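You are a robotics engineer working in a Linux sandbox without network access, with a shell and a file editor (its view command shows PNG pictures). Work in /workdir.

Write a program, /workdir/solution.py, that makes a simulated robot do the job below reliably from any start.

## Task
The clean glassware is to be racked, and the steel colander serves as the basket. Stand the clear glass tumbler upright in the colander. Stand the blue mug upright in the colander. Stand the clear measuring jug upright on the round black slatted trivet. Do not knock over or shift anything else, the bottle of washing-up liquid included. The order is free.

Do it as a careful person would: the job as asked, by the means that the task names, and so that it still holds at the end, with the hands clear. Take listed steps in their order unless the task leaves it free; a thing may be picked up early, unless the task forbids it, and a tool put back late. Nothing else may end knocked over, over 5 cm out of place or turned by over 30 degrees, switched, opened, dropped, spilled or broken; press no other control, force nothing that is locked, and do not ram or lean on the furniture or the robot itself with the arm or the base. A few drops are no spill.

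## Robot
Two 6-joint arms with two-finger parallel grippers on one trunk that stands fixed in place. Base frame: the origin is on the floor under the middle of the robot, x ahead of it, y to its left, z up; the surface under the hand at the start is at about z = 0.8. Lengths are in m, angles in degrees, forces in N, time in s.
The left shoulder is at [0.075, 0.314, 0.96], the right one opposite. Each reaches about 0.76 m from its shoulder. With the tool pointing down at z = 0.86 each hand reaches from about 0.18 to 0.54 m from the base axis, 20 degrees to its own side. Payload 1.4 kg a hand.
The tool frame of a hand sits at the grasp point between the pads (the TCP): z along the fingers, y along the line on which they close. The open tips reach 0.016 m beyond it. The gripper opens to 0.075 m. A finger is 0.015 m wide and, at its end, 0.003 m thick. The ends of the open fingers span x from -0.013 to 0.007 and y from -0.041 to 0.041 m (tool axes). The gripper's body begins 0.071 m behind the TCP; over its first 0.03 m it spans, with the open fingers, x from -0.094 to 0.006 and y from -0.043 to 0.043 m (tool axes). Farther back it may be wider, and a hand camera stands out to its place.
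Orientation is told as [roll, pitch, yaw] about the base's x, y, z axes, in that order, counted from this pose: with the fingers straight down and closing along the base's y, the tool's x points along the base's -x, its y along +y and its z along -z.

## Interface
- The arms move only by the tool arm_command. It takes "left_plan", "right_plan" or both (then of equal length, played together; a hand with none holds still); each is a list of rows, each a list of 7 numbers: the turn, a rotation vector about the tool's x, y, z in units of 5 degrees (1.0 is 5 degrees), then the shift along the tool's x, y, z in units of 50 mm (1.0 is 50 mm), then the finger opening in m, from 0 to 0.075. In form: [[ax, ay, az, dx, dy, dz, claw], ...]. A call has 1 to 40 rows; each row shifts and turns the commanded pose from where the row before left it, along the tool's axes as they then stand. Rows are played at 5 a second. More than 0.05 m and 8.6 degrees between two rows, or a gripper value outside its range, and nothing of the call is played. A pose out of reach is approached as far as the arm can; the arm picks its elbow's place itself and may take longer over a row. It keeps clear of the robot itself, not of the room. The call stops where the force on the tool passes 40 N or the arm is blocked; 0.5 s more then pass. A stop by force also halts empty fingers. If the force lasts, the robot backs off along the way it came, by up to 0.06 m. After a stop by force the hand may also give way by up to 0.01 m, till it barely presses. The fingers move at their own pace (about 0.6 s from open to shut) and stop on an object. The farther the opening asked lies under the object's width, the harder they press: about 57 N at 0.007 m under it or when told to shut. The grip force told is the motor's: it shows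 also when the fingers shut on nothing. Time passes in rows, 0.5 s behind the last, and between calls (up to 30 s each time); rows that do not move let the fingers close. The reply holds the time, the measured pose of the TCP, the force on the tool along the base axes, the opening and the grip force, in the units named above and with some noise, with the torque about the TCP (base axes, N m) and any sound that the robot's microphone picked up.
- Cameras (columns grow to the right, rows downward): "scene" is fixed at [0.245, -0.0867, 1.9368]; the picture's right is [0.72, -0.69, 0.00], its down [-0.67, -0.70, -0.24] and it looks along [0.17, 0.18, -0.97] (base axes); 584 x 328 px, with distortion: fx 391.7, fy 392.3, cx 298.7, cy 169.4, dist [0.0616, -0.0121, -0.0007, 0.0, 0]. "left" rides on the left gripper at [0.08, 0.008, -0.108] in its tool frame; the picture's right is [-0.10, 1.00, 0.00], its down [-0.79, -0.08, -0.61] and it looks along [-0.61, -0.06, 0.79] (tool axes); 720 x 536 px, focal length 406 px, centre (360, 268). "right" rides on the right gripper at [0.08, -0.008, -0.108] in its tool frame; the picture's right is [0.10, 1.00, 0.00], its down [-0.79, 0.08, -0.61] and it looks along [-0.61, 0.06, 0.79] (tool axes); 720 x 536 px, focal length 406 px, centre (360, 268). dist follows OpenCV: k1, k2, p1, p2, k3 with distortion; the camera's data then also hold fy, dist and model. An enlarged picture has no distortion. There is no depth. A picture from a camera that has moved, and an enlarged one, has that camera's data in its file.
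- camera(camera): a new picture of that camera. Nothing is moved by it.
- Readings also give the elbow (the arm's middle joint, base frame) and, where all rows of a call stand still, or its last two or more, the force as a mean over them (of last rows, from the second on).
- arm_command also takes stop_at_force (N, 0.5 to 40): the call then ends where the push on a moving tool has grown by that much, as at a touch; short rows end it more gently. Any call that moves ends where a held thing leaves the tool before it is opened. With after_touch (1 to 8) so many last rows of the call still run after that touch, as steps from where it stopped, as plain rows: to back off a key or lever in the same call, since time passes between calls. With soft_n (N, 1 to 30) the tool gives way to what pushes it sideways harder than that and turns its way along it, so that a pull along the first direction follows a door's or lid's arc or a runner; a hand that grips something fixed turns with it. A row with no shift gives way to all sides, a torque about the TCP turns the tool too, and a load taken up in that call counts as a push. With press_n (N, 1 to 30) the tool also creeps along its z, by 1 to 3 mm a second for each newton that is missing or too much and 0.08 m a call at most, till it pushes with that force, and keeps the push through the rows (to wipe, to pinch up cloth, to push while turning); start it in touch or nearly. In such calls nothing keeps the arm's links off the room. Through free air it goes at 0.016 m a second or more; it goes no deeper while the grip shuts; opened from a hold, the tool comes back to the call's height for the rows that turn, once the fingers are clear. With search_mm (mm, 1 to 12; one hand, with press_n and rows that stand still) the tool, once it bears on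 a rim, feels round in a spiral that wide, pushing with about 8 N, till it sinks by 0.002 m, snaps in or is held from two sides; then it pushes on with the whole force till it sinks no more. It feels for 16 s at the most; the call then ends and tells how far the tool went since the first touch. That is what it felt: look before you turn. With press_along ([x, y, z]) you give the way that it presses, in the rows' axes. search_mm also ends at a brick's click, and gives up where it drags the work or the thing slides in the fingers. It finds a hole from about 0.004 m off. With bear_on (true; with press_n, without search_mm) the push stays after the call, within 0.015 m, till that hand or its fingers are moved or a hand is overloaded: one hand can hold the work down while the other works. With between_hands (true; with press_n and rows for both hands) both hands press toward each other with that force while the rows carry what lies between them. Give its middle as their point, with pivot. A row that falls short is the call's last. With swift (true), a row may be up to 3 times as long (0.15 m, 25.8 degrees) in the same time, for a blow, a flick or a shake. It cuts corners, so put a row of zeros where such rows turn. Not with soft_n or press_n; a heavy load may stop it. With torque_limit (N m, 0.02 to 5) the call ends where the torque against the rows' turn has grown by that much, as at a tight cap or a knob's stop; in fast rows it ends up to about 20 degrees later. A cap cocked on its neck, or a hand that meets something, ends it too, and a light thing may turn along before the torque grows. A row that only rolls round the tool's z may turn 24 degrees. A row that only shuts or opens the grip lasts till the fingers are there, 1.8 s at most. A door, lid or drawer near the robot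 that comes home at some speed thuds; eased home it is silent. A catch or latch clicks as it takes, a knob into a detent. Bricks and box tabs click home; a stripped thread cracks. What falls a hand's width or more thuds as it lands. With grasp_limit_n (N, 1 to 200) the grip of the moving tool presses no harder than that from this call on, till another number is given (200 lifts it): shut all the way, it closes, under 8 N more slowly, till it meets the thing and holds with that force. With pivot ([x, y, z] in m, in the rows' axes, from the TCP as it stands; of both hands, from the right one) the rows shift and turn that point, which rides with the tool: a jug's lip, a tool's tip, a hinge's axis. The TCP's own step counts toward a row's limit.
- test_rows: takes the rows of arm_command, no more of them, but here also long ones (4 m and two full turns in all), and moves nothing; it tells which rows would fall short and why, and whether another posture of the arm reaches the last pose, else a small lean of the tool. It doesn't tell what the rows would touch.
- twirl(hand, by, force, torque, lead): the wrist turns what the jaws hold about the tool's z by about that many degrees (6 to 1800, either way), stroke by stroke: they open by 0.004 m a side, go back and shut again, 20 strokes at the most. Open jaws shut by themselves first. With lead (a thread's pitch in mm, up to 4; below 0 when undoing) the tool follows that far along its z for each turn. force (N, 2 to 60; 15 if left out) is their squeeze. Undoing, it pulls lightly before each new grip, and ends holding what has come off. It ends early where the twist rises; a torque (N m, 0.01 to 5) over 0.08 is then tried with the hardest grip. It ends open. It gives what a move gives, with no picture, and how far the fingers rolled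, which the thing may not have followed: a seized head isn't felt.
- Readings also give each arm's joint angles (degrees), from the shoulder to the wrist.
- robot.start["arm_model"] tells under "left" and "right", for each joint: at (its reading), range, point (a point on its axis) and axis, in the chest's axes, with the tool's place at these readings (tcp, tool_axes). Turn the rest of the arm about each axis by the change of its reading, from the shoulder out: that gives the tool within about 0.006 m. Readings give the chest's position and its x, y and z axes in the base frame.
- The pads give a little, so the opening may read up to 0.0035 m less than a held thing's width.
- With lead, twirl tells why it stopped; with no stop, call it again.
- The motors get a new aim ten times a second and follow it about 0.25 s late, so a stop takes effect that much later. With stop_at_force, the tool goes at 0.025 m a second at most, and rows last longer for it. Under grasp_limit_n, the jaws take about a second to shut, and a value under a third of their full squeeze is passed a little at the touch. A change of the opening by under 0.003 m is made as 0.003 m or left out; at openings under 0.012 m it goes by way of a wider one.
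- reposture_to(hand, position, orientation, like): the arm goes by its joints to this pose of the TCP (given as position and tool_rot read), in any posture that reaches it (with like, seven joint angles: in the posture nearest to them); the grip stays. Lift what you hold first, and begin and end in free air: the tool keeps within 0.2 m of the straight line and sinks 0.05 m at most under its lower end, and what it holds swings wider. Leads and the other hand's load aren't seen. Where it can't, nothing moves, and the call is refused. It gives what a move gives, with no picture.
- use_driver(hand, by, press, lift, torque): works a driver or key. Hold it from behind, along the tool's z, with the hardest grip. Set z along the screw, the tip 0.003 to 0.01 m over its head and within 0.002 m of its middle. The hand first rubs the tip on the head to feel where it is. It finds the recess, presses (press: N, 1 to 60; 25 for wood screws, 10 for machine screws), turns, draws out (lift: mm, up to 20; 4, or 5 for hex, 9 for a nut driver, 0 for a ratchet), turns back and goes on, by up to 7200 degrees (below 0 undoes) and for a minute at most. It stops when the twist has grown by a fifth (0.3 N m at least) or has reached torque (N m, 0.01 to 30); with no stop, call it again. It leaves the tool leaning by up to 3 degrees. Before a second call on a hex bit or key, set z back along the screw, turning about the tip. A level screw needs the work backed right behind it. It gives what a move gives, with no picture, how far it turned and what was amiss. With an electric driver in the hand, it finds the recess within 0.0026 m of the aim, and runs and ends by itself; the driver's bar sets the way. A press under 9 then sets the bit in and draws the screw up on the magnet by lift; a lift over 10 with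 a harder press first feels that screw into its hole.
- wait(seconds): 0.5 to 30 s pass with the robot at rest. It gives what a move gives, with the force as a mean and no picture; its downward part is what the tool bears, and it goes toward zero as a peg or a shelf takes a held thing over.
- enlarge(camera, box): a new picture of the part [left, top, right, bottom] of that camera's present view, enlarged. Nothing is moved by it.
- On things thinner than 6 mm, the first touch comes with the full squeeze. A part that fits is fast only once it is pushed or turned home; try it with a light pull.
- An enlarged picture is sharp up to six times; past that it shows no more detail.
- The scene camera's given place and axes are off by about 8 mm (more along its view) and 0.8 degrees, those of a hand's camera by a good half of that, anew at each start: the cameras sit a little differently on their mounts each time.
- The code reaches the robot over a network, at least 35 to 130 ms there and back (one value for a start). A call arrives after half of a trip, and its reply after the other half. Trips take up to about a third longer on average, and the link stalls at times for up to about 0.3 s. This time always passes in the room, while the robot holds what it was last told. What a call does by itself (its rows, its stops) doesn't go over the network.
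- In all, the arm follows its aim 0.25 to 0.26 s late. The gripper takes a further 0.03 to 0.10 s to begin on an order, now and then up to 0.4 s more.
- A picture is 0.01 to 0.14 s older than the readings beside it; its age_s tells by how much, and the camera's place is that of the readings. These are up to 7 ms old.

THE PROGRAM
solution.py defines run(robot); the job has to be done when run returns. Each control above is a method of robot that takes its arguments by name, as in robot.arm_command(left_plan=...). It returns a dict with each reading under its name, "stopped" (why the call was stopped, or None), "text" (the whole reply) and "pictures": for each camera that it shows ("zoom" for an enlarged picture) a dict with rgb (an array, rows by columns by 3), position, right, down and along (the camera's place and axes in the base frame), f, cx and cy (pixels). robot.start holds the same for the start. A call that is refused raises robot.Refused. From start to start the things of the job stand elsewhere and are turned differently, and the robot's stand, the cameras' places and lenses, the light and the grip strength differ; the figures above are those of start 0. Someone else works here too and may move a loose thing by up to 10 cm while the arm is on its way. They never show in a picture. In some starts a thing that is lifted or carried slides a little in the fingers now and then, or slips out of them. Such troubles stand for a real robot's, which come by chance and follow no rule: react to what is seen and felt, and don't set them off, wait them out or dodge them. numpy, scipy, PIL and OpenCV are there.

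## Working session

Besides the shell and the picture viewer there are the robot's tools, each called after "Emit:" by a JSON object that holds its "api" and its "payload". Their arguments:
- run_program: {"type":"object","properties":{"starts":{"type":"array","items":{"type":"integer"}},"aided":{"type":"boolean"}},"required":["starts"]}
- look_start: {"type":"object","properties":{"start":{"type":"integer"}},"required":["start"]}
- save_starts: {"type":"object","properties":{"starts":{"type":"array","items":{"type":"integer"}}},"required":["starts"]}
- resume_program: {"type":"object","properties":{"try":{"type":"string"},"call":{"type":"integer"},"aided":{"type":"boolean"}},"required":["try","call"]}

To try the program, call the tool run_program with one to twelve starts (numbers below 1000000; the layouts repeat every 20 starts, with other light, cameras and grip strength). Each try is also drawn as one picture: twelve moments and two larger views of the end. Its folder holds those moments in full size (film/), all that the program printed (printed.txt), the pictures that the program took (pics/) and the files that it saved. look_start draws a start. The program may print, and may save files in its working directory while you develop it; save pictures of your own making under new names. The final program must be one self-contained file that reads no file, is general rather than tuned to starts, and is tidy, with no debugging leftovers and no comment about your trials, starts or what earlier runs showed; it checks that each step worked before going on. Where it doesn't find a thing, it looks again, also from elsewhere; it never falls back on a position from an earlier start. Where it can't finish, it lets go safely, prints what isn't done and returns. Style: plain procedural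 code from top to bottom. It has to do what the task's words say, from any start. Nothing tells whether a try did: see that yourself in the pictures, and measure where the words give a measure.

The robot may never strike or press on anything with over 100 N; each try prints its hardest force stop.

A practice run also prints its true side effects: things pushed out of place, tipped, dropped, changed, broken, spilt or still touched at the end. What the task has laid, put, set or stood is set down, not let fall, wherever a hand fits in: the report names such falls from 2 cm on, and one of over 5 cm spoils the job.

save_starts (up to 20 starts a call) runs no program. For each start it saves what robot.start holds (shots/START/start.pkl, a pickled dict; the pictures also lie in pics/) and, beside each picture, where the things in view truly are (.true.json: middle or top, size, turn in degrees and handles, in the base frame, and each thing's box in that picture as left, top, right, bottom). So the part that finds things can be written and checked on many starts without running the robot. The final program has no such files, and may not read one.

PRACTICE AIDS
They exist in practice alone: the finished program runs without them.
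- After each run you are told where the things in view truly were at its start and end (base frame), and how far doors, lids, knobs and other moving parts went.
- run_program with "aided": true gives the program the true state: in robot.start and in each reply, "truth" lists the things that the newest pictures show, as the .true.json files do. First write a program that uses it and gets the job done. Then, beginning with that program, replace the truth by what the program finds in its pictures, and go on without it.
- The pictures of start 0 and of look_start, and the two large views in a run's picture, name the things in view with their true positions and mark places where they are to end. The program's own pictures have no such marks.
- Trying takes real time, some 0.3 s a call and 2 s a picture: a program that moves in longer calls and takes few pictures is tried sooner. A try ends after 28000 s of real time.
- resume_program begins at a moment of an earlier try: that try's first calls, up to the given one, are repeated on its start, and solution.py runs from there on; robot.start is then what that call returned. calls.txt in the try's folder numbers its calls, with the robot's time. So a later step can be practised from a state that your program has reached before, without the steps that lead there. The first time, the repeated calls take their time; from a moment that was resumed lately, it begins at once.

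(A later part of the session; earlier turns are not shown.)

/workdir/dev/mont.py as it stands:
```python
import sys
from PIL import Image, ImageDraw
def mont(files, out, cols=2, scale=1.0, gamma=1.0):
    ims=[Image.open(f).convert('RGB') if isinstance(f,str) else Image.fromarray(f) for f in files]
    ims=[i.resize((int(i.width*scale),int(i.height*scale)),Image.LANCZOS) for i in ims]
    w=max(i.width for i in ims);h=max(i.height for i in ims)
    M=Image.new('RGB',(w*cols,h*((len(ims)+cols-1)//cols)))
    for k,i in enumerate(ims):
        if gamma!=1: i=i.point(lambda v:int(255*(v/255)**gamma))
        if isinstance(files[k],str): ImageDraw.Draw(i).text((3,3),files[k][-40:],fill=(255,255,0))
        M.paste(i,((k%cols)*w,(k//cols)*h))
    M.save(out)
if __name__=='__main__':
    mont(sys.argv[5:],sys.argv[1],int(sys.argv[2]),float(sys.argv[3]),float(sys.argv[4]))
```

```bash
cd /workdir; cat src/e_job.py
```

```text
# ---------------------------------------------------------------- taking and setting down

def rim_grip(name, heading, side, tilt, thing):
    """The pose that pinches a vessel's wall, on the hand's left (side 1) or right (side -1).

    Heading and tilt count as if the vessel stood upright.
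    """
    back, front = np.tan(np.radians([tilt, WEDGE - tilt]))
    depth = PINCH_SPAN[name] / (back + front)
    point = side * (RADIUS[name] - 0.004) * unit(heading + 90) + depth * ((back - front) / 2 * unit(heading) - UP)
    axes, frame = facing(heading, tilt), tipped_to(thing["axis"])
    return thing["place"] + frame @ (point - axes @ WEDGE_POINT), frame @ axes


def wall_is_free(name, thing, heading, side):
    """Whether a pinch keeps off the handle and the spout."""
    off = abs(wrap(heading + 90 * side - thing["yaw"]))
    return {"tumbler": True, "mug": off > 55, "jug": 40 < off < 130}[name]


def handle_grip(place, heading, tilt):
    """The pose that holds the bar of a standing jug's handle from behind."""
    return place - 0.089 * unit(heading) - 0.06 * UP, facing(heading, tilt)


def loop_grip(approach, twist, side, jug):
    """The pose that holds the bar of a lying jug's handle, with one finger between it and the wall."""
    along, closing = np.roll(unit(approach), 1), np.array([side, 0.0, 0.0])
    axes = frame_of(jug) @ turn(twist * UP) @ np.column_stack([np.cross(closing, along), closing, along])
    return jug["place"] + frame_of(jug) @ [0.094, 0, -0.06] - 0.009 * axes[:, 2], axes


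def note_hold(arm, thing):
    """Keep the held thing's place and axes in the tool's frame."""
    arm["hold"] = true_axes(arm).T @ (thing["place"] - arm["place"]), true_axes(arm).T @ frame_of(thing)


def close_on(robot, arm, name, thing, pose, part):
    """Move the open fingers in, shut them, and check that they hold something as wide as that part."""
    go(robot, arm, [pose], 0.012)
    lag = np.linalg.norm(arm["place"] - pose[0])
    if lag > 0.024:
        raise Setback("the fingers met something on their way in")
    if lag > 0.005:
        go(robot, arm, [made_up(arm, pose, 0.01)], 0.008)
    opening, squeeze = arm["opening"], WALL_SQUEEZE[name] * (1 if slant(thing["axis"]) < 45 else 2)
    go(robot, arm, [], opening=0.0, grasp_limit_n=squeeze if part == "wall" else HANDLE_SQUEEZE)
    if not WIDTHS[part][0] < arm["width"] < WIDTHS[part][1]:
        go(robot, arm, [], opening=opening)
        go(robot, arm, [(pose[0] - 0.04 * pose[1][:, 2], pose[1])], 0.015)
        raise Setback("the fingers got no proper hold")
    arm["held"], arm["part"] = name, part
    note_hold(arm, thing)


def take(robot, arm, name, thing, grip, part="wall"):
    """Take a vessel at the pose grip(vessel), once two close looks agree on its place. Returns it as last seen."""
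    planned, level = thing["place"], slant(thing["axis"]) < 0.01
    place, axes = grip(thing)
    back = -axes[:, 2] if level or part == "bar" else 0.45 * thing["axis"] - 0.7 * axes[:, 2]
    back = back * (0.03 + RADIUS[name])
    travel(robot, arm, (place + 1.6 * back, axes), opening=0.04 if part == "wall" else 0.03)
    thing = look_at(hand_view(robot, arm), arm, name, thing, level)
    for _ in range(4):
        before = thing["place"]
        if apart(before, planned) > 0.045:
            break
        place, axes = grip(thing)
        go(robot, arm, [(place + back, axes)], 0.025)
        thing = look_at(hand_view(robot, arm), arm, name, thing, level, (0.04, 0.04, 0.013))
        if apart(thing["place"], before) < 0.006:
            close_on(robot, arm, name, thing, grip(thing), part)
            return thing
    raise Setback(f"the {name} has been moved")


def check_hold(robot, arm):
    """See how the held vessel sits in the fingers now. Returns how far it has slid down and swung.

    The hand's camera sees a vessel that is held by its wall. Of one held by its handle, the
    scene camera tells the swing.
    """
    name, (offset, frame), axes, hand = arm["held"], arm["hold"], true_axes(arm), arm["place"]
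    if arm["width"] < 0.002:
        raise Setback(f"the {name} has slipped out")
    before = thing_at(hand + axes @ offset, axes @ frame)
    lower = dict(before, place=before["place"] - 0.018 * UP)
    if arm["part"] == "wall":
        guesses = [swung(lower, turn(swing * axes[:, 1]), hand) for swing in range(-18, 19, 6)]
        seen = sight(hand_view(robot, arm), arm, name, guesses, (0.017, 0.017, 0.029))
    else:
        guesses = [swung(lower, turn(swing * axes[:, 1]), hand) for swing in range(-12, 67, 4)]
        fit = match(scene_around(robot, middle(name, before), 0.15), name, guesses, (0.029, 0.029, 0.025), 2.0)
        seen = swung(dict(before, score=fit["score"]), turn(np.degrees(np.cross(before["axis"], fit["axis"]))), hand)
    if seen["score"] < 0.35:
        return 0.0, 0.0
    note_hold(arm, seen)
    return offset @ frame[:, 2] - (seen["place"] - hand) @ seen["axis"], slant((axes @ frame).T @ seen["axis"])


def standing_on(arm, foot, axes, axis=UP):
    """The hand pose, near the given axes, that stands the held vessel on a spot."""
    offset, frame = arm["hold"]
    axes = tipped_to(axis) @ tipped_to(axes @ frame[:, 2]).T @ axes
    return foot + HEIGHT[arm["held"]] * axis - axes @ offset, axes


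def handiest_stand(arm, foot, axes, spins, obstacles):
    """The best such pose among some spins about the vertical; if the hand needs it, the vessel leans a little."""
    plans = []
    for spin, lean in product(spins, (0, 8, 16, 24)):
        upright = standing_on(arm, foot, turn(spin * UP) @ axes)[1]
        pose = standing_on(arm, foot, upright, turn(lean * unit(bearing(upright[:, 2]) + 90)) @ UP)
        plans.append((awkwardness(arm, pose, obstacles) + 0.4 * abs(spin) + 4 * lean, spin, lean, pose))
    return min(plans)[3]


def set_down(robot, arm, pose, early=0.03):
    """Lower the held thing till it rests, no more than so early; the soft arm then stops following."""
    above = pose[0] + (early + 0.02) * UP, pose[1]
    go(robot, arm, [above], 0.015)
    aim, axes = made_up(arm, above, 0.008)
    heights = []
    for height in np.arange(above[0][2] - 0.01, pose[0][2] - 0.065, -0.008):
        go(robot, arm, [(at_height(aim, height), axes)], 0.009)
        heights.append(arm["place"][2])
        if len(heights) > 2 and heights[-3] - heights[-1] < 0.006 and heights[-1] > height + 0.006:
            if heights[-1] > pose[0][2] + early:
                raise Setback(f"the {arm['held']} came down on something too high")
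            return
    raise Setback(f"the {arm['held']} found nothing to stand on")


def let_go(robot, arm, away=0.085 * UP):
    """Stop pressing, open, and draw the fingers away."""
    place, axes = arm["place"], true_axes(arm)
    go(robot, arm, [(place, axes)], 0.01)
    arm["held"] = None
    go(robot, arm, [], opening=0.06 if arm["part"] == "handle" else 0.032)
    go(robot, arm, [(place + away, axes)], 0.015)


def others_than(name, things):
    return {other: thing for other, thing in things.items() if other != name}


def free_spot(name, spot, others):
    """A place on the counter, at or beside the spot, that keeps a vessel off the other things."""
    places = at_height(spot, COUNTER) + np.array([[0, 0, 0], [0, 0.05, 0], [0, -0.05, 0], [0, 0.1, 0], [0, 0.15, 0]])
    room = np.full(len(places), 0.03)
    for other, thing in others.items():
        room = np.minimum(room, apart(places, middle(other, thing)) - RADIUS[other] - RADIUS[name])
    return places[room.argmax()]


def stand_on_counter(robot, arm, spot, things):
    """Stand the held vessel on the counter at about the spot, however it sits in the fingers."""
    check_hold(robot, arm)
    others = others_than(arm["held"], things)
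    foot = free_spot(arm["held"], spot, others)
    place, axes = handiest_stand(arm, foot, true_axes(arm), range(-180, 180, 10), others)
    travel(robot, arm, (place + 0.08 * UP, axes), 0.025)
    check_hold(robot, arm)
    place, axes = handiest_stand(arm, foot, axes, [0], others)
    set_down(robot, arm, (place, axes), 0.05)
    let_go(robot, arm, 0.06 * UP - 0.03 * axes[:, 2] if arm["part"] == "wall" else -0.07 * axes[:, 2])


def stand_up(robot, arm, name, spot, things):
    """Take a vessel that has tipped over by its wall, or the jug by its handle, and stand it on the counter."""
    others, plans = others_than(name, things), []
    thing = look_at(view_from_above(robot, arm, middle(name, things[name])), arm, name, things[name], False)
    grips = [(partial(rim_grip, name, heading, side, tilt), "wall", abs(tilt - WEDGE / 2))
             for heading, side, tilt in product(range(0, 360, 15), (1, -1), range(-20, 61, 10))
             if wall_is_free(name, thing, heading, side)]
    if name == "jug":
        grips += [(partial(loop_grip, approach + lean, twist, side), "bar", abs(lean) + 2 * abs(twist) - 100)
                  for approach, lean, twist, side in product((0, 180), range(-40, 41, 10), range(-30, 31, 10), (1, -1))]
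    standing = {"place": at_height(spot, COUNTER + HEIGHT[name]), "axis": UP}
    for grip, part, cost in grips:
        place, axes = grip(thing)
        poses = (place + 0.006 * UP, axes), (place - 0.07 * axes[:, 2], axes)
        if min(clearance(pose, others) for pose in poses) > (-0.01 if part == "bar" else 0.003):
            if lean_into_reach(arm, place, wrist_angles(arm, place, axes))[0] < 5:
                cost += slant(-axes[:, 2]) + max(awkwardness(arm, pose, others) for pose in poses)
                stood = [turn(spin * UP) @ tipped_to(thing["axis"]).T for spin in range(0, 360, 30)]
                cost += min(awkwardness(arm, (standing["place"] + by @ (place - thing["place"]), by @ axes), others)
                            for by in stood)
                plans.append((cost, len(plans), grip, part))
    if not plans:
        raise Setback(f"the {name} lies where the hand can't get at it")
    take(robot, arm, name, thing, *min(plans)[2:])
    go(robot, arm, [(at_height(arm["place"], TRAVEL_HEIGHT - 0.02), true_axes(arm))], 0.02)
    stand_on_counter(robot, arm, spot, things)


def clear_hand(robot, arm, spots, things):
    """Stand whatever is still held on the counter, at the last right where the hand is, and park the arm."""
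    for last in (False, False, True, True):
        try:
            if arm["held"] and arm["width"] > 0.002 and not last:
                stand_on_counter(robot, arm, spots[arm["held"]], things)
            elif arm["held"] and arm["width"] > 0.002:
                set_down(robot, arm, (at_height(arm["place"], COUNTER + 0.06), true_axes(arm)), arm["place"][2] - COUNTER - 0.05)
                let_go(robot, arm)
            arm["held"] = None
            park(robot, arm)
            return
        except (Setback, robot.Refused) as setback:
            print(f"{arm['hand']} hand: {setback}")
    raise Setback(f"the {arm['hand']} hand can't get clear")


# ---------------------------------------------------------------- the jug

def off_colander(place, room, things):
    """A place, moved out to at least that far from the colander's middle."""
    if "colander" not in things:
        return place
    colander = things["colander"]["place"]
    return place + max(0, room - apart(place, colander)) * unit(bearing(place - colander))


def turn_jug(robot, arm, goals, things):
    """Lift the jug a little by its wall and stand it as one of the goals asks: cost, shift and yaw."""
    jug, others, plans = things["jug"], others_than("jug", things), []
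    for (cost, shift, yaw), twist, side, tilt in product(goals, range(-110, 111, 10), (1, -1), (12, 22, 32)):
        heading, by = outward(arm, jug["place"]) + twist, wrap(yaw - jug["yaw"])
        if wall_is_free("jug", jug, heading, side) and abs(twist + by) < 111:
            stations = [(heading + done * by, jug["place"] + done * shift + 0.01 * UP) for done in (0, 0.5, 1)]
            poses = [rim_grip("jug", way, side, tilt, dict(jug, place=place)) for way, place in stations]
            cost = 0.6 * cost + max(awkwardness(arm, pose, others) for pose in poses) + 0.3 * tilt
            plans.append((cost, len(plans), heading, side, tilt, by, shift))
    if not plans:
        raise Setback("no grip turns the jug's handle toward the arm")
    heading, side, tilt, by, shift = min(plans)[2:]
    jug = take(robot, arm, "jug", jug, partial(rim_grip, "jug", heading, side, tilt))

    lifted = jug["place"] + 0.07 * UP
    pivot = off_colander(lifted + shift, 0.28, others)
    stations = [(lifted, 0)] + [(pivot, done) for done in np.linspace(0, 1, int(abs(by) / 7) + 2)]
    stations += [(lifted + shift, 1), (jug["place"] + shift, 1)]
    way = [rim_grip("jug", heading + done * by, side, tilt, dict(jug, place=place)) for place, done in stations]
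    go(robot, arm, way[:1], 0.015)
    go(robot, arm, way[1:-1])
    check_hold(robot, arm)
    set_down(robot, arm, standing_on(arm, jug["place"] + shift - HEIGHT["jug"] * UP, way[-1][1]))
    let_go(robot, arm)


def rack_jug(robot, arm, spot, things):
    """Carry the jug to the trivet by its handle. Returns False if it had to be turned for that instead."""
    jug, trivet, others = things["jug"], things["trivet"], others_than("jug", things)
    racked = trivet["place"] + (HEIGHT["jug"] + 0.01) * UP
    _, heading, tilt = min((awkwardness(arm, handle_grip(racked, heading, tilt), others) + 2 * tilt, heading, tilt)
                           for heading in outward(arm, racked) + np.arange(-10, 36, 5) for tilt in range(40, 62, 3))
    goals, to_spot = [], at_height(spot - jug["place"], 0)
    for part, askew in product((0, 0.5, 1) if np.linalg.norm(to_spot) > 0.02 else (0,), range(-15, 61, 15)):
        place = jug["place"] + part * to_spot
        way = outward(arm, place) + askew
        goals.append((awkwardness(arm, handle_grip(place, way, tilt), others), part * to_spot, way + 180))
    handiest = min(goal[0] for goal in goals)
    if awkwardness(arm, handle_grip(jug["place"], jug["yaw"] + 180, tilt), others) > max(85, handiest + 35):
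        turn_jug(robot, arm, goals, things)
        return False

    above = jug["place"] + 0.09 * unit(jug["yaw"]) + 0.075 * UP
    travel(robot, arm, (above, facing(jug["yaw"] + 180, 20)), opening=0.065)
    seen = look_at(hand_view(robot, arm), arm, "jug", jug)
    place, axes = handle_grip(seen["place"], seen["yaw"] + 180, tilt)
    back = 0.03 * unit(seen["yaw"])
    go(robot, arm, [(place + back + 0.08 * UP, axes), (place + back + 0.03 * UP, axes)])
    if np.linalg.norm(moved_by(robot, "jug", jug)) > 0.008:
        raise Setback("the jug has been moved")
    close_on(robot, arm, "jug", seen, (place, axes), "handle")
    inward = np.clip(apart(racked, jug["place"]) - 0.27, 0, 0.08) * unit(bearing(racked - jug["place"]))
    inward = off_colander(jug["place"] + inward, 0.25, others) - jug["place"]  # away from the counter's edge
    go(robot, arm, [(place + 0.029 * UP, axes), (at_height(place + inward, TRAVEL_HEIGHT - 0.02), axes)], 0.015)

    # The hand's and the scene camera's views of the jug differ about as their views of the trivet do.
    # The jug lands a little short, since the arm springs forward as the trivet takes the weight.
    foot = trivet["place"] + seen["place"] - jug["place"] - 0.008 * unit(heading)
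    place, axes = standing_on(arm, foot, facing(heading, tilt))
    go(robot, arm, [(at_height(place - 0.02 * unit(heading), TRAVEL_HEIGHT - 0.03), axes)], 0.02)
    foot = foot + moved_by(robot, "trivet", trivet)
    if check_hold(robot, arm)[1] > 28:
        raise Setback("the jug has swung in the fingers")
    set_down(robot, arm, handiest_stand(arm, foot, axes, [0], others), 0.05)
    let_go(robot, arm, 0.08 * UP - 0.04 * unit(heading))
    return True


# ---------------------------------------------------------------- the mug and the tumbler

def handle_in_way(yaw, free_side):
    """A cost for a mug's handle that points at the tumbler's spot or at the colander's near wall."""
    return 3 * max(0, abs(abs(wrap(yaw - free_side)) - 105) - 20)


def drop_risk(pinched_side):
    """A cost for the side of a pinch. What slips falls that way: best along the counter, not over its edge."""
    return 0.35 * abs(wrap(pinched_side - 80)) + 90 * max(0, -unit(pinched_side)[0])


def rack_cup(robot, arm, name, things):
    """Stand the mug or the tumbler in the colander.

    Its flat floor takes only one of them: the first goes to the floor's edge, and the second
    close beside it, where the bowl's slope and the first one hold it upright.
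    """
    thing, others, skew = things[name], others_than(name, things), arm["skew"]
    floor = things["colander"]["place"] - COLANDER_DEPTH * UP
    partner = "mug" if name == "tumbler" else "tumbler"
    second, out = is_home(partner, things), outward(arm, floor)
    free_side = out + 135
    foot, axis = floor - 0.023 * unit(free_side), UP
    if second:
        neighbour = middle(partner, things[partner])
        free_side = bearing(floor + 0.004 * unit(free_side) - neighbour)
        foot = neighbour + 0.08 * unit(free_side)
        raised = max(0, apart(foot, floor) - 0.025)
        foot = at_height(foot, floor[2] + raised)
        if raised > 0.01:  # the slope will push the foot toward the neighbour
            axis = turn(3 * unit(free_side - 90)) @ UP

    plans, standing = [], {"place": foot + HEIGHT[name] * UP, "axis": UP}
    for side, tilt in product((1, -1), (20, 24, 29, 35)):
        picks = [(awkwardness(arm, rim_grip(name, heading, side, tilt, thing), others), heading)
                 for heading in outward(arm, thing["place"]) + np.arange(-80, 81, 10)
                 if wall_is_free(name, thing, heading, side)]
        puts = [(awkwardness(arm, rim_grip(name, heading, side, tilt, standing), {}), heading)
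                for heading in out + np.arange(-90, 91, 10)
                if not second or abs(wrap(heading + 90 * side - free_side)) < 80]
        for (pick_cost, pick), (put_cost, put) in product(picks, puts):
            in_way = handle_in_way(thing["yaw"] + put - pick, free_side) if name == "mug" else 0
            cost = pick_cost + drop_risk(pick + 90 * side) + 2 * put_cost + in_way + 4 * tilt
            plans.append((cost, side, tilt, pick, put))
    _, side, tilt, pick, put = min(plans)

    take(robot, arm, name, thing, partial(rim_grip, name, pick, side, tilt))
    over_rim = floor[2] + COLANDER_DEPTH + 0.055
    go(robot, arm, [(at_height(arm["place"], over_rim + 0.065), true_axes(arm))], 0.02)
    if check_hold(robot, arm)[0] > 0.022:
        raise Setback(f"the {name} has slid to the fingertips")
    arm["skew"] = skew
    go(robot, arm, [standing_on(arm, at_height(foot, over_rim), facing(put, tilt))], 0.025)
    shift = moved_by(robot, "colander", things["colander"])
    foot = foot + shift
    go(robot, arm, [standing_on(arm, at_height(foot, over_rim - 0.02), facing(put, tilt), axis)], 0.02)
    check_hold(robot, arm)
    if second:
        expected = dict(things[partner], place=things[partner]["place"] + shift)
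        seen = sight(hand_view(robot, arm), arm, partner, [expected], (0.017, 0.017, 0.017))
        if seen["score"] > 0.6 and np.linalg.norm(seen["place"] - expected["place"]) < 0.02:
            foot = foot + seen["place"] - expected["place"]
    set_down(robot, arm, standing_on(arm, foot, facing(put, tilt), axis))
    let_go(robot, arm)


# ---------------------------------------------------------------- the job

def is_racked(name, things):
    return is_home(name, things) and slant(things[name]["axis"]) < UPRIGHT


def work_on(robot, arms, name, spots, things):
    """Take the next step with a vessel. Returns True if it was set down where it belongs."""
    between = (spots[name] + things[name]["place"] + things[HOME[name]]["place"]) / 3
    arm, idle = sorted(arms, key=lambda arm: apart(MOUNT[arm["hand"]], between))
    park(robot, idle)
    if slant(things[name]["axis"]) > UPRIGHT:
        stand_up(robot, arm, name, spots[name], things)
        return False
    if name == "jug":
        return rack_jug(robot, arm, spots[name], things)
    rack_cup(robot, arm, name, things)
    return True


def run(robot):
    arms = [new_arm(robot, hand) for hand in MOUNT]
    tries, placed = dict.fromkeys(HOME, 0), dict.fromkeys(HOME, False)
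    things, spots, first = {}, {}, {}
    try:
        for _ in range(3 * TRIES):
            for arm in arms:
                clear_hand(robot, arm, spots, things)
            things = survey(robot, first)
            try:
                for name in RADIUS:
                    if name not in things and tries.get(name, 0) < TRIES:
                        search_by_hand(robot, arms, name, things)
                for name in HOME:
                    if name in things and HOME[name] in things:
                        spots.setdefault(name, middle(name, things[name]))
                    else:
                        tries[name] += TRIES // 2 + 1
                if "colander" in things and (placed["jug"] or tries["jug"] >= TRIES):
                    look_into_colander(robot, arms[0], things)
                open_names = [name for name in HOME if tries[name] < TRIES and not (placed[name] and is_racked(name, things))]
                if not open_names:
                    break
                name = open_names[0]
                if name in things and HOME[name] in things:
                    tries[name], placed[name] = tries[name] + 1, False
                    placed[name] = work_on(robot, arms, name, spots, things)
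            except (Setback, robot.Refused) as setback:
                print(f"Setback: {setback}")
        for arm in arms:
            clear_hand(robot, arm, spots, things)
    except (Setback, robot.Refused) as setback:
        print(f"Giving up: {setback}")
    for name, home in HOME.items():
        if not is_racked(name, things):
            print(f"Not done: the {name} is not seen standing at the {home}.")
```

View /workdir/start0/pics/000_scene.png

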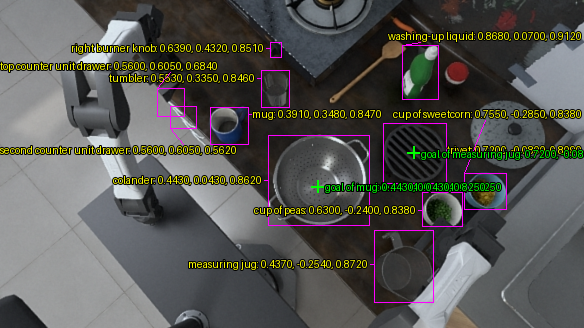

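```bash
cd /workdir; cat dev/wrap.py; echo ------; cat dev/tr.sh; echo ------; cat dev/ed.py; echo -----; cat dev/x3.py; echo -----; cat dev/x7.py; echo ----; cat dev/sv.py; ls; ls runs | tail -30; df -h . | tail -1
```

```text
# ================================================================ development wrapper
import pickle, sys, time, copy, traceback
LOG, TR, OUT = [], {}, []
np.set_printoptions(precision=3, suppress=True, linewidth=200)
def say(*a): OUT.append(' '.join(str(x) for x in a))
def tname(n): return 'measuring jug' if n == 'jug' else n
def tplace(n):
    t = TR.get(tname(n))
    if not t: return np.full(3, np.nan)
    return np.array(t['centre']) - {'mug': 0.019, 'jug': 0.0145}.get(n, 0) * unit(t['yaw']) + HEIGHT[n] / 2 * UP
def tline():
    return ' '.join(f"{n[:3]}{tplace(n)}t{TR[tname(n)]['tilt']}" for n in CUR if tname(n) in TR)
CUR = []
class Spy:
    def __init__(s, robot):
        s.r = robot; s.Refused = robot.Refused; s.start = robot.start; s.n = 0; s.note('start', {}, robot.start)
    def note(s, name, k, r):
        TR.update({t['name']: t for t in r.get('truth', [])})
        keep = dict(r); keep['pictures'] = {c: dict(p, rgb=cv2.imencode('.png', p['rgb'], [cv2.IMWRITE_PNG_COMPRESSION, 1])[1]) for c, p in r.get('pictures', {}).items()}
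        LOG.append((name, keep))
    def __getattr__(s, name):
        def call(**k):
            r = getattr(s.r, name)(**k); s.n += 1; s.note(name, k, r)
            if name == 'arm_command':
                h = 'left' if 'left_plan' in k else 'right'
                f = sys._getframe(1)
                while f.f_code.co_name in ('go', 'travel', 'play'): f = f.f_back
                g = sys._getframe(1).f_locals.get('planned', {}).get('aim', [np.zeros(3)])[0]
                say(f"{s.n} t{r['time_s']:.0f} {f.f_code.co_name} {h[0]}{len(k[h+'_plan'])}", np.array(r[h + '_position']), 'e', np.round((r[h + '_position'] - g) * 1000).astype(int), np.round(r[h + '_tool_rot']).astype(int), 'F', np.round(r[h + '_force']).astype(int), 'w', r[h + '_width'], tline(), r['stopped'] or '', *[f'{a}: {b}' for a, b in r.items() if 'sound' in a or 'hear' in a or 'reach' in a])
            return r
        return call
def spy(fn, text):
    f = globals()[fn]
    def g(*a, **k):
        before = copy.deepcopy([x for x in a if not isinstance(x, Spy) and not (isinstance(x, dict) and ('rgb' in x or 'edges' in x))])
        r = f(*a, **k); LOG.append(('fn ' + fn, {'args': before, 'out': copy.deepcopy(r)})); say('   ', fn, text(a, r)); return r
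    globals()[fn] = g
def fit_text(n, r): return f"{n} {r['place']} err {np.round((r['place'] - tplace(n)) * 1000)} slant {slant(r['axis']):.1f}@{bearing(r['axis']):.0f} yaw {r['yaw']:.0f} s {r['score']:.2f}"
spy('sight', lambda a, r: fit_text(a[2], r))
spy('look_at', lambda a, r: fit_text(a[2], r) + f" skew {slant(a[1]['skew'][:, 2]):.1f}@{bearing(a[1]['skew'][:, 2]):.0f}")
spy('survey', lambda a, r: ' | '.join(f"{n[:3]} {t['place']} {t['score']:.2f}" + (f" TIP{slant(t['axis']):.0f}@{bearing(t['axis']):.0f}" if slant(t['axis']) > 1 else '') + (f" y{t['yaw']:.0f}" if n in ('mug', 'jug') else '') for n, t in r.items()))
spy('moved_by', lambda a, r: f"{a[1]} {r}")
_work, _run = work_on, run
def work_on(robot, arms, name, *a):
    CUR[:] = [name] + (['mug'] if name == 'tumbler' else []); say('== work', name); return _work(robot, arms, name, *a)
spy('check_hold', lambda a, r: f"{a[1]['held']} slid {r[0]*1000:.0f} swung {r[1]:.0f} depth {a[1]['hold'][0] @ a[1]['hold'][1][:, 2] * 1000:.0f}")
_print = print
def print(*a): say('!!', *a); _print(*a)
def run(robot):
    s = Spy(robot)
    try:
        _run(s)
    except BaseException:
        say(traceback.format_exc()); raise
    finally:
        if TR:
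            CUR[:] = HOME
            print('END', ' '.join(f"{n} off {apart(tplace(n), tplace(HOME[n])):.3f} z {tplace(n)[2]-HEIGHT[n]:.3f} tilt {TR[tname(n)]['tilt']};" for n in HOME if tname(n) in TR), f"m-t {apart(tplace('mug'), tplace('tumbler')):.3f}")
        open('trace.txt', 'w').write('\n'.join(OUT) + '\n')
        pickle.dump(LOG, open('log.pkl', 'wb'))
------
#!/bin/sh
# compact trace: tr.sh run from to
awk -v a=$2 -v b=$3 '/^[0-9]/{n=$1} n>=a&&n<=b' /workdir/runs/$1/trace.txt | sed 's/  */ /g; s/\[ /[/g; s/ \]/]/g; s/\b0\././g; s/slant .0@0 //' | awk '{if($1=="sight"){p=$0;next} if(p!=""&&$1!="look_at")print p; p=""; print}' | cut -c1-${4:-170}
------
def sub(f,a,b):
    s=open(f).read(); assert s.count(a)==1,(f,a,s.count(a)); open(f,'w').write(s.replace(a,b))
def between(f,a,b,new):
    s=open(f).read(); i=s.index(a); j=s.index(b,i) if b else len(s); open(f,'w').write(s[:i]+new+s[j:])
A,B,C,D,E=['/workdir/src/'+n for n in ('a_head.py','b_see.py','c_arm.py','d_find.py','e_job.py')]
W='/workdir/dev/wrap.py'
-----

# staging: lay vessels on their sides after the first survey, then go on with the job
_survey, _job = survey, _run
STAGE = ('tumbler', 'mug', 'jug')
def survey(robot, first):
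    if first: return _survey(robot, first)
    arms = sys._getframe(1).f_locals['arms']; spots = sys._getframe(1).f_locals['spots']
    rng = np.random.default_rng(int(abs(robot.start['left_position'][0]) * 1e4 + robot.start['pictures']['scene']['f'] * 10))
    for name in STAGE:
        for _ in range(3):
            things = _survey(robot, first); CUR[:] = [name]
            arm = arms[name == 'jug']; t = things[name]; others = others_than(name, things); spots.setdefault(name, middle(name, t))
            way = rng.uniform(-60, 80) if name == 'jug' else rng.uniform(30, 170)
            tip = turn(58 * unit(way + 90)); edge = at_height(t['place'], COUNTER) + FOOT_RADIUS[name] * unit(way)
            shift = 0.012 * UP - (0.11 if name == 'jug' else 0.04) * unit(way); plans = []
            for heading, side, tilt, spin in product(range(-120, 121, 15), (1, -1), (0, 20, 40), range(-90, 91, 30)):
                if wall_is_free(name, t, heading, side):
                    p, a = rim_grip(name, heading + spin, side, tilt, t); end = edge + shift + tip @ (p - edge), tip @ a
                    down = abs(wrap(t['yaw'] + spin - way)) < 60 and name != 'tumbler'
                    plans.append((awkwardness(arm, rim_grip(name, heading, side, tilt, t), others) + awkwardness(arm, end, others) + 300 * down, len(plans), heading, side, tilt, end))
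            _, _, heading, side, tilt, end = min(plans)
            try:
                seen = take(robot, arm, name, t, partial(rim_grip, name, heading, side, tilt)); d = seen['place'] - t['place']
                go(robot, arm, [(arm['place'] + 0.035 * UP, true_axes(arm)), (end[0] + d + 0.025 * UP, end[1]), (end[0] + d, end[1])], 0.02)
                let_go(robot, arm, 0.06 * tip @ UP); park(robot, arm); say('staged', name, way); break
            except Setback as e:
                print('staging', e); clear_hand(robot, arm, spots, things)
    return _survey(robot, first)
-----

# resumed try: take the first survey and the spots from the try's log
sys.path.insert(0, '/workdir/dev')
_survey = survey
def survey(robot, first):
    if not first:
        import logs
        _survey(logs.Replay(list(logs.surveys(logs.load('/workdir/runs/' + ORIGIN)))[0]), first)
        loc = sys._getframe(1).f_locals
        loc['spots'].update({n: middle(n, first['things'][n]) for n in HOME})
        for n in SKIP: loc['tries'][n] = TRIES
        for n in DONE: loc['placed'][n] = True
    return _survey(robot, first)
----
import sys,time; sys.path.insert(0,'/workdir/dev')
from logs import *
from multiprocessing import Pool
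cv2.setNumThreads(1)
exec(''.join(open('/workdir/src/'+n).read() for n in ('a_head.py','b_see.py','c_arm.py','d_find.py','e_job.py')))
def FIRST(i):
    j=[k for k in range(len(S)) if S[k][0]==S[i][0]][0]
    if j==i: return {}
    if FC.get('j')!=j: FC.update(j=j,f={}); survey(Replay(S[j][1]),FC['f'])
    return FC['f']
FC={}
S=pickle.load(open(sys.argv[1] if len(sys.argv)>1 else '/tmp/surveys.pkl','rb'))
def one(i):
    run_,tiles=S[i]; t0=time.process_time()
    th=survey(Replay(tiles),FIRST(i)); T=tiles[-1]['T']; msg=[]; sc={}
    for n in RADIUS:
        t=T.get(n)
        if t is None: msg.append(f'{n} no truth'); continue
        c=np.array(t['centre'])-{'mug':.019,'jug':.0145}.get(n,0)*unit(t['yaw'])
        if n not in th: msg.append(f'{n} MISSING true {c.round(2)} tilt {t["tilt"]}'); continue
        f=th[n]; e=apart(middle(n,f),c); sc[n]=f['score']
        if e>0.045: msg.append(f'{n} FALSE s{f["score"]:.2f} at {f["place"].round(2)} tip {slant(f["axis"]):.0f} true {c.round(2)} tilt {t["tilt"]}')
        elif abs(slant(f['axis'])-t['tilt'])>12: msg.append(f'{n} TILT {slant(f["axis"]):.0f} vs {t["tilt"]} s{f["score"]:.2f}')
        elif n in('mug','jug') and abs(wrap(f['yaw']-t['yaw']))>15: msg.append(f'{n} yaw {f["yaw"]:.0f} vs {t["yaw"]} home {is_home(n,th)}')
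        elif t['tilt']>12: msg.append(f'{n} ok tilt {slant(f["axis"]):.0f}@{bearing(f["axis"]):.0f} vs {t["tilt"]} s{f["score"]:.2f}')
    return i,run_,msg,sc,time.process_time()-t0
with Pool(2) as p: R=p.map(one,list(map(int,sys.argv[2:])) or range(len(S)))
for i,r,m,sc,t in R:
    if m: print(i,r,f'{t:.0f}s',m)
for n in RADIUS: print(n,np.percentile([sc[n] for _,_,_,sc,_ in R if n in sc],[0,5,25,50,100]).round(2))
print('time',np.percentile([r[4] for r in R],[50,100]))
build.sh
dev
pics
runs
shots
solution.py
src
start0
016_start65
016_start67
016_start71
016_start78
016_start79
016_start81
016_start89
016_start93
016_start95
016_start96
017_start0
018_start103
018_start104
018_start106
018_start108
018_start110
018_start114
018_start117
018_start62
019_start108
020_start108
021_start108
022_start108
023_start108
024_start108
024_start76
024_start78
024_start81
024_start93
025_start108
/dev/vda        252G  6.3G   75G   8% /
```

```bash
cd /workdir; dev/tr.sh 025_start108 0 400 190 | grep -v "^[0-9]* t[0-9]* \(set_down\|let_go\|close_on\)" | head -70; cat dev/logs.py; cat dev/fake.py
```

```text
1 t239 park l16 [.157 .559 1.062] e [4 5 -8] [-3 -16 71] F [1 2 2] w .075 heard: thud
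 survey col [.523 .071 .925] 1.11 | tri [.739 -.061 .818] 1.26 | mug [.427 .323 .895] 1.50 y81 | jug [.462 -.238 .945] 1.37 y-46 | tum [.585 .328 .892] .86
 survey col [.524 .071 .925] 1.13 | tri [.739 -.061 .818] 1.26 | mug [.509 .051 .917] 1.41 y12
11 t269 view_from_above l10 [.345 .403 1.028] e [3 0 3] [-2 -22 20] F [2 2 2] w .075 
 sight tumbler [.633 .546 .826] err [290. -138. -58.] slant 17.5@32 yaw 9 s .44
13 t273 view_from_above l8 [.361 .256 1.028] e [4 -2 3] [10 -21 -12] F [4 -2 4] w .075 
15 t276 view_from_above l8 [.306 .123 1.026] e [4 0 1] [10 -17 -39] F [5 -4 3] w .075 
 sight tumbler [.477 .03 .913] err [134. -654. 29.] slant 2.0@-19 yaw -11 s .86
17 t283 park l27 [.153 .555 1.063] e [1 1 -7] [-4 -17 71] F [1 0 1] w .075 
18 t288 view_from_above l20 [.437 .113 1.032] e [3 -3 7] [2 -22 -27] F [5 -2 2] w .075 
 look_at colander [.496 .044 .919] err [-4. -6. -5.] yaw -3 s .94 skew 1.9@-108
 look_at mug [.486 .027 .916] err [-4. 1. -1.] slant 2.9@0 yaw 27 s 1.25 skew 1.9@-108
 look_at tumbler [.481 .031 .92] err [138. -653. 36.] slant 1.4@3 yaw -18 s .82 skew 1.9@-108
== work tumbler
20 t292 take l7 [.47 .077 1.025] e [3 1 11] [2 -21 -23] F [6 -4 4] w .0405 tum[.343 .684 .884]t87 mug[.49 .026 .916]t0 
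 look_at tumbler [.487 .029 .919] err [144. -655. 35.] slant 1.9@-33 yaw -18 s .71 skew 1.9@-108
22 t295 take l3 [.485 .069 .986] e [4 -1 19] [3 -21 -24] F [0 0 2] w .0405 tum[.343 .684 .884]t87 mug[.49 .026 .916]t0 
 look_at tumbler [.487 .03 .919] err [144. -654. 35.] slant 2.8@-25 yaw -12 s .71 skew 1.9@-108
27 t305 rack_cup l12 [.493 .073 1.029] e [-3 5 -10] [3 -26 -24] F [-1 1 -5] w .0071 tum[.343 .684 .884]t87 mug[.487 .034 1.054]t10 
 sight tumbler [.482 .04 1.048] err [139. -644. 164.] slant 6.4@153 yaw -8 s .51
 check_hold tumbler slid 4 swung 1 depth 18
29 t307 rack_cup l4 [.525 .133 1.04] e [-4 2 -8] [5 -28 -22] F [2 0 -3] w .0071 tum[.343 .684 .884]t87 mug[.521 .094 1.066]t12 
 moved_by colander [-. -.002 .]
32 t309 rack_cup l4 [.524 .13 1.035] e [-3 4 5] [8 -28 -24] F [0 1 -1] w .0071 tum[.343 .684 .884]t87 mug[.52 .093 1.06]t12 
 sight tumbler [.513 .096 1.052] err [170. -588. 168.] slant 8.5@-176 yaw -6 s .50
 check_hold tumbler slid -0 swung 0 depth 19
 sight mug [.493 .015 .898] err [-27. -78. -162.] slant 4.9@7 yaw 19 s .19
!! Setback: the arm fell short
51 t334 park l26 [.154 .557 1.07] e [1 3 0] [0 -17 70] F [3 3 4] w .0321 tum[.343 .684 .884]t87 mug[.514 .073 .916]t0 
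 survey col [.525 .075 .925] 1.07 | tri [.739 -.061 .818] 1.26 | mug [.535 .098 .917] 1.50 y6
61 t366 view_from_above l10 [.343 .402 1.024] e [1 -1 -1] [2 -21 19] F [3 2 2] w .0745 tum[.343 .684 .884]t87 mug[.514 .073 .916]t0 
63 t369 view_from_above l8 [.358 .26 1.024] e [1 2 -1] [2 -20 -9] F [4 0 2] w .0745 tum[.343 .684 .884]t87 mug[.514 .073 .916]t0 
 sight tumbler [.431 .11 .873] err [88. -574. -11.] slant 11.8@-160 yaw -7 s .34
65 t372 view_from_above l8 [.304 .124 1.023] e [2 1 -2] [2 -18 -37] F [3 -2 2] w .0745 tum[.343 .684 .884]t87 mug[.514 .073 .916]t0 
 sight tumbler [.548 .043 .85] err [205. -641. -34.] slant 3.0@74 yaw -8 s .69
67 t377 view_from_above l13 [.512 .089 1.032] e [-1 0 7] [2 -28 -26] F [2 -1 4] w .0745 tum[.343 .684 .884]t87 mug[.514 .073 .916]t0 
 sight tumbler [.512 -.137 .917] err [169. -821. 33.] slant 2.2@8 yaw 2 s .30
69 t381 view_from_above l12 [.51 .338 1.021] e [2 -1 -4] [3 -23 4] F [7 1 4] w .0745 tum[.343 .684 .884]t87 mug[.514 .073 .916]t0 
71 t385 park l15 [.154 .558 1.071] e [2 4 0] [-2 -20 71] F [1 2 1] w .0745 tum[.343 .684 .884]t87 mug[.514 .073 .916]t0 
72 t387 view_from_above r10 [.341 -.403 1.022] e [-1 -1 -3] [-1 -19 -20] F [3 -2 3] w .075 tum[.343 .684 .884]t87 mug[.514 .073 .916]t0 
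 sight tumbler [.55 -.258 .916] err [207. -942. 32.] slant 2.4@163 yaw 0 s .78
74 t391 park r10 [.151 -.55 1.07] e [-1 4 0] [-5 -13 -69] F [-1 2 -3] w .075 tum[.343 .684 .884]t87 mug[.514 .073 .916]t0 
75 t396 view_from_above l21 [.435 .118 1.02] e [0 0 -5] [4 -21 -28] F [8 -4 5] w .0745 tum[.343 .684 .884]t87 mug[.514 .073 .916]t0 
 look_at colander [.498 .056 .924] err [-4. 3. -1.] yaw 8 s 1.18 skew 1.9@-46
 look_at mug [.515 .074 .915] err [1. 1. -1.] slant .9@-44 yaw 6 s 1.25 skew 1.9@-46
== work tumbler
77 t401 take l18 [.489 -.225 .989] e [-1 0 10] [7 -60 -64] F [-2 3 1] w .0414 tum[.343 .684 .884]t87 mug[.514 .073 .916]t0 
 look_at tumbler [.581 -.27 .958] err [238. -954. 74.] yaw -12 s .64 skew 10.8@-12
79 t404 take l8 [.53 -.257 .996] e [-2 1 9] [13 -76 -73] F [0 -1 2] w .0414 tum[.343 .684 .884]t87 mug[.514 .073 .916]t0 
 look_at tumbler [.549 -.283 .933] err [206. -967. 49.] yaw -12 s .51 skew 8.0@-17
81 t407 take l11 [.502 -.27 .97] e [1 1 8] [4 -70 -64] F [2 -1 1] w .0414 tum[.343 .684 .884]t87 mug[.514 .073 .916]t0 
 look_at tumbler [.552 -.331 .922] err [209. -1015. 38.] yaw -9 s .57 skew 7.0@-15
!! Setback: the tumbler has been moved
83 t416 park l40 [.154 .557 1.068] e [2 4 -2] [7 -14 68] F [2 2 1] w .0414 tum[.343 .684 .884]t87 mug[.514 .073 .916]t0 
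 survey col [.525 .074 .925] 1.07 | tri [.739 -.061 .818] 1.26 | mug [.535 .097 .917] 1.50 y6
93 t448 view_from_above l10 [.344 .404 1.023] e [2 1 -2] [4 -14 19] F [3 2 3] w .0745 tum[.343 .684 .884]t87 mug[.514 .073 .916]t0 
 sight tumbler [.609 .563 .9] err [266. -121. 16.] slant 11.1@22 yaw -6 s .30
95 t452 view_from_above l8 [.357 .259 1.023] e [0 1 -2] [-2 -15 -7] F [3 -1 4] w .0745 tum[.343 .684 .884]t87 mug[.514 .073 .916]t0 
 sight tumbler [.482 .098 .854] err [139. -586. -30.] slant 6.4@-113 yaw -1 s .31
97 t455 view_from_above l8 [.304 .124 1.024] e [2 0 -1] [-3 -24 -35] F [3 -1 2] w .0745 tum[.343 .684 .884]t87 mug[.514 .073 .916]t0 
 sight tumbler [.557 .033 .849] err [214. -651. -35.] slant 4.1@86 yaw -7 s .60
99 t460 view_from_above l13 [.514 .088 1.028] e [0 -1 3] [3 -27 -26] F [0 -1 2] w .0745 tum[.343 .684 .884]t87 mug[.514 .073 .916]t0 
 sight tumbler [.548 -.115 .897] err [205. -799. 13.] slant .8@37 yaw -12 s .26
101 t464 view_from_above l11 [.508 .34 1.031] e [0 1 6] [-2 -19 6] F [-1 0 0] w .0745 tum[.343 .684 .884]t87 mug[.514 .073 .916]t0 
103 t468 park l14 [.155 .557 1.067] e [2 3 -3] [0 -13 70] F [2 3 2] w .0745 tum[.343 .684 .884]t87 mug[.514 .073 .916]t0 
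104 t471 view_from_above r10 [.342 -.404 1.023] e [0 -1 -2] [-2 -14 -20] F [3 -2 3] w .075 tum[.343 .684 .884]t87 mug[.514 .073 .916]t0 
 sight tumbler [.545 -.26 .925] err [202. -944. 41.] slant 2.0@143 yaw -17 s .79
106 t474 view_from_above r8 [.359 -.26 1.023] e [2 -2 -2] [1 -14 8] F [5 0 3] w .075 tum[.343 .684 .884]t87 mug[.514 .073 .916]t0 
 sight tumbler [.553 -.25 .927] err [210. -934. 43.] slant 1.9@155 yaw -14 s .79
108 t477 view_from_above r8 [.304 -.124 1.023] e [1 -1 -2] [1 -14 35] F [3 2 2] w .075 tum[.343 .684 .884]t87 mug[.514 .073 .916]t0 
import pickle,cv2,glob,sys,numpy as np
sys.path.insert(0,'/workdir/dev')
from mont import mont
def load(d):
    T={}; out=[]
    for tag,r in pickle.load(open(d+'/log.pkl','rb')):
        T=dict(T); T.update({t['name'].replace('measuring ',''):t for t in r.get('truth',[])}); r['T']=T; out.append((tag,r))
    return out
def pic(r,k=None):
    p=r['pictures'][k] if k else list(r['pictures'].values())[0]
    return dict(p,rgb=cv2.imdecode(p['rgb'],1))
def surveys(L):
    out=[];cur=[]
    for tag,r in L:
        if tag=='enlarge':
            cur.append(r)
            if len(cur)==9: out.append(cur); cur=[]
        elif not tag.startswith('fn'): cur=[]
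    return out
class Replay:
    def __init__(s,tiles): s.t=list(tiles)
    def enlarge(s,**k): return {'pictures':{'zoom':pic(s.t.pop(0))}}
import sys,time,json,glob; sys.path.insert(0,'dev')
from data import axis,J
for f in sorted(glob.glob('src/[a-e]_*.py')): exec(open(f).read())
import pickle
np.set_printoptions(precision=3,suppress=True,linewidth=250)
W={}; NOTE=[]
class Fake:
    class Refused(Exception): pass
    def __init__(s,st):
        s.start=st; s.P={h:[np.array(st[h+'_position']),tool_axes(st[h+'_tool_rot'])] for h in MOUNT}; s.held=None; s.t=0; s.w=0.075
    def arm_command(s,**k):
        h='left' if 'left_plan' in k else 'right'; p,R=s.P[h]
        for r in k[h+'_plan']:
            r=np.array(r); assert np.linalg.norm(r[:3])*5<8.6 and np.linalg.norm(r[3:6])<1
            p=p+R@r[3:6]*0.05; R=R@turn(r[:3]*5); s.t+=0.2
        s.t+=0.6; s.P[h]=p,R
        if r[6]==0 and not s.held:
            n=min(HOME,key=lambda n:apart(W[n]['place'],p)); t=W[n]
            s.held=n,R.T@(t['place']-p),R.T@turn(t['yaw']*UP); s.w=0.021 if apart(t['place'],p)>0.075 else 0.005
        if r[6]>0 and s.held: W[s.held[0]]['axis']=UP
        if r[6]>0: s.held=None; s.w=r[6]
        if s.held:
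            n,a,A=s.held; q=p+R@a
            z=COUNTER+HEIGHT[n]+(RAISED[n] if apart(q,W[HOME[n]]['place'])<0.1 else 0)
            p=p+max(0,z-q[2])*UP*(slant((R@A)[:,2])<30); W[n].update(thing_at(p+R@a,R@A),tilt=slant((R@A)[:,2]))
        return {h+'_position':p,h+'_tool_rot':Rotation.from_matrix(R@FINGERS_DOWN).as_euler('xyz',degrees=True),h+'_width':s.w,'stopped':None,'text':''}
def survey(robot,first): return {n:dict(t) for n,t in W.items()}
def hand_view(*a): return None
def scene_around(*a): return None
def match(v,name,*a): return dict(W[name])
def moved_by(*a): return np.zeros(3)
def sight(view,arm,name,g,spread): return dict(W[name])
_c,_l=close_on,let_go
def desc(arm):
    n=F.held[0]; j=abs(wrist_angles(arm,arm['place'],arm['axes']))
    return f"{n[:3]} r{polar(arm,arm['place'])[1]*100:.0f} d{bearing(arm['place']-W[n]['place']):.0f} ro{j[2]:.0f} ti{180-slant(arm['axes'][:,2]):.0f} g{clearance((arm['place'],arm['axes']),others_than(n,W))*1000:.0f}"
def close_on(robot,arm,*a): _c(robot,arm,*a); NOTE.append('| '+desc(arm))
def let_go(robot,arm,*a): NOTE.append('> '+desc(arm)[4:]+f" L{W[F.held[0]]['tilt']:.0f}"); _l(robot,arm,*a)
rng=np.random.default_rng(1); jit=float(sys.argv[1]) if len(sys.argv)>1 else 0
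for k in range(int(sys.argv[2]) if len(sys.argv)>2 else 20):
    T={}; k%=20
    for f in glob.glob(f'shots/{k}/pics/*.true.json'):
        j=json.load(open(f)); j=j if isinstance(j,list) else j.get('things',j)
        T.update({t['name']:t for t in j})
    for n in RADIUS:
        N=J if n=='jug' else n
        W[n]=dict(place=axis(T,N)+HEIGHT[n]*UP,axis=UP,yaw=T[N]['yaw'],score=1,in_scene=True)
    if jit:
      for n in HOME:
        for _ in range(50):
            q=W[n]['place']+jit*rng.uniform(0.3,1)*unit(rng.uniform(0,360))
            if q[0]>0.29 and q[1]>-0.36 and all(apart(q,W[o]['place'])>GIRTH[o]+RADIUS[n] for o in W if o!=n): W[n]['place']=q; W[n]['yaw']=rng.uniform(-180,180); break
    F=Fake(pickle.load(open(f'shots/{k}/start.pkl','rb'))); NOTE.clear(); t0=time.process_time()
    run(F); print(k,f'{F.t:.0f}s cpu {time.process_time()-t0:.1f}',*NOTE)
```

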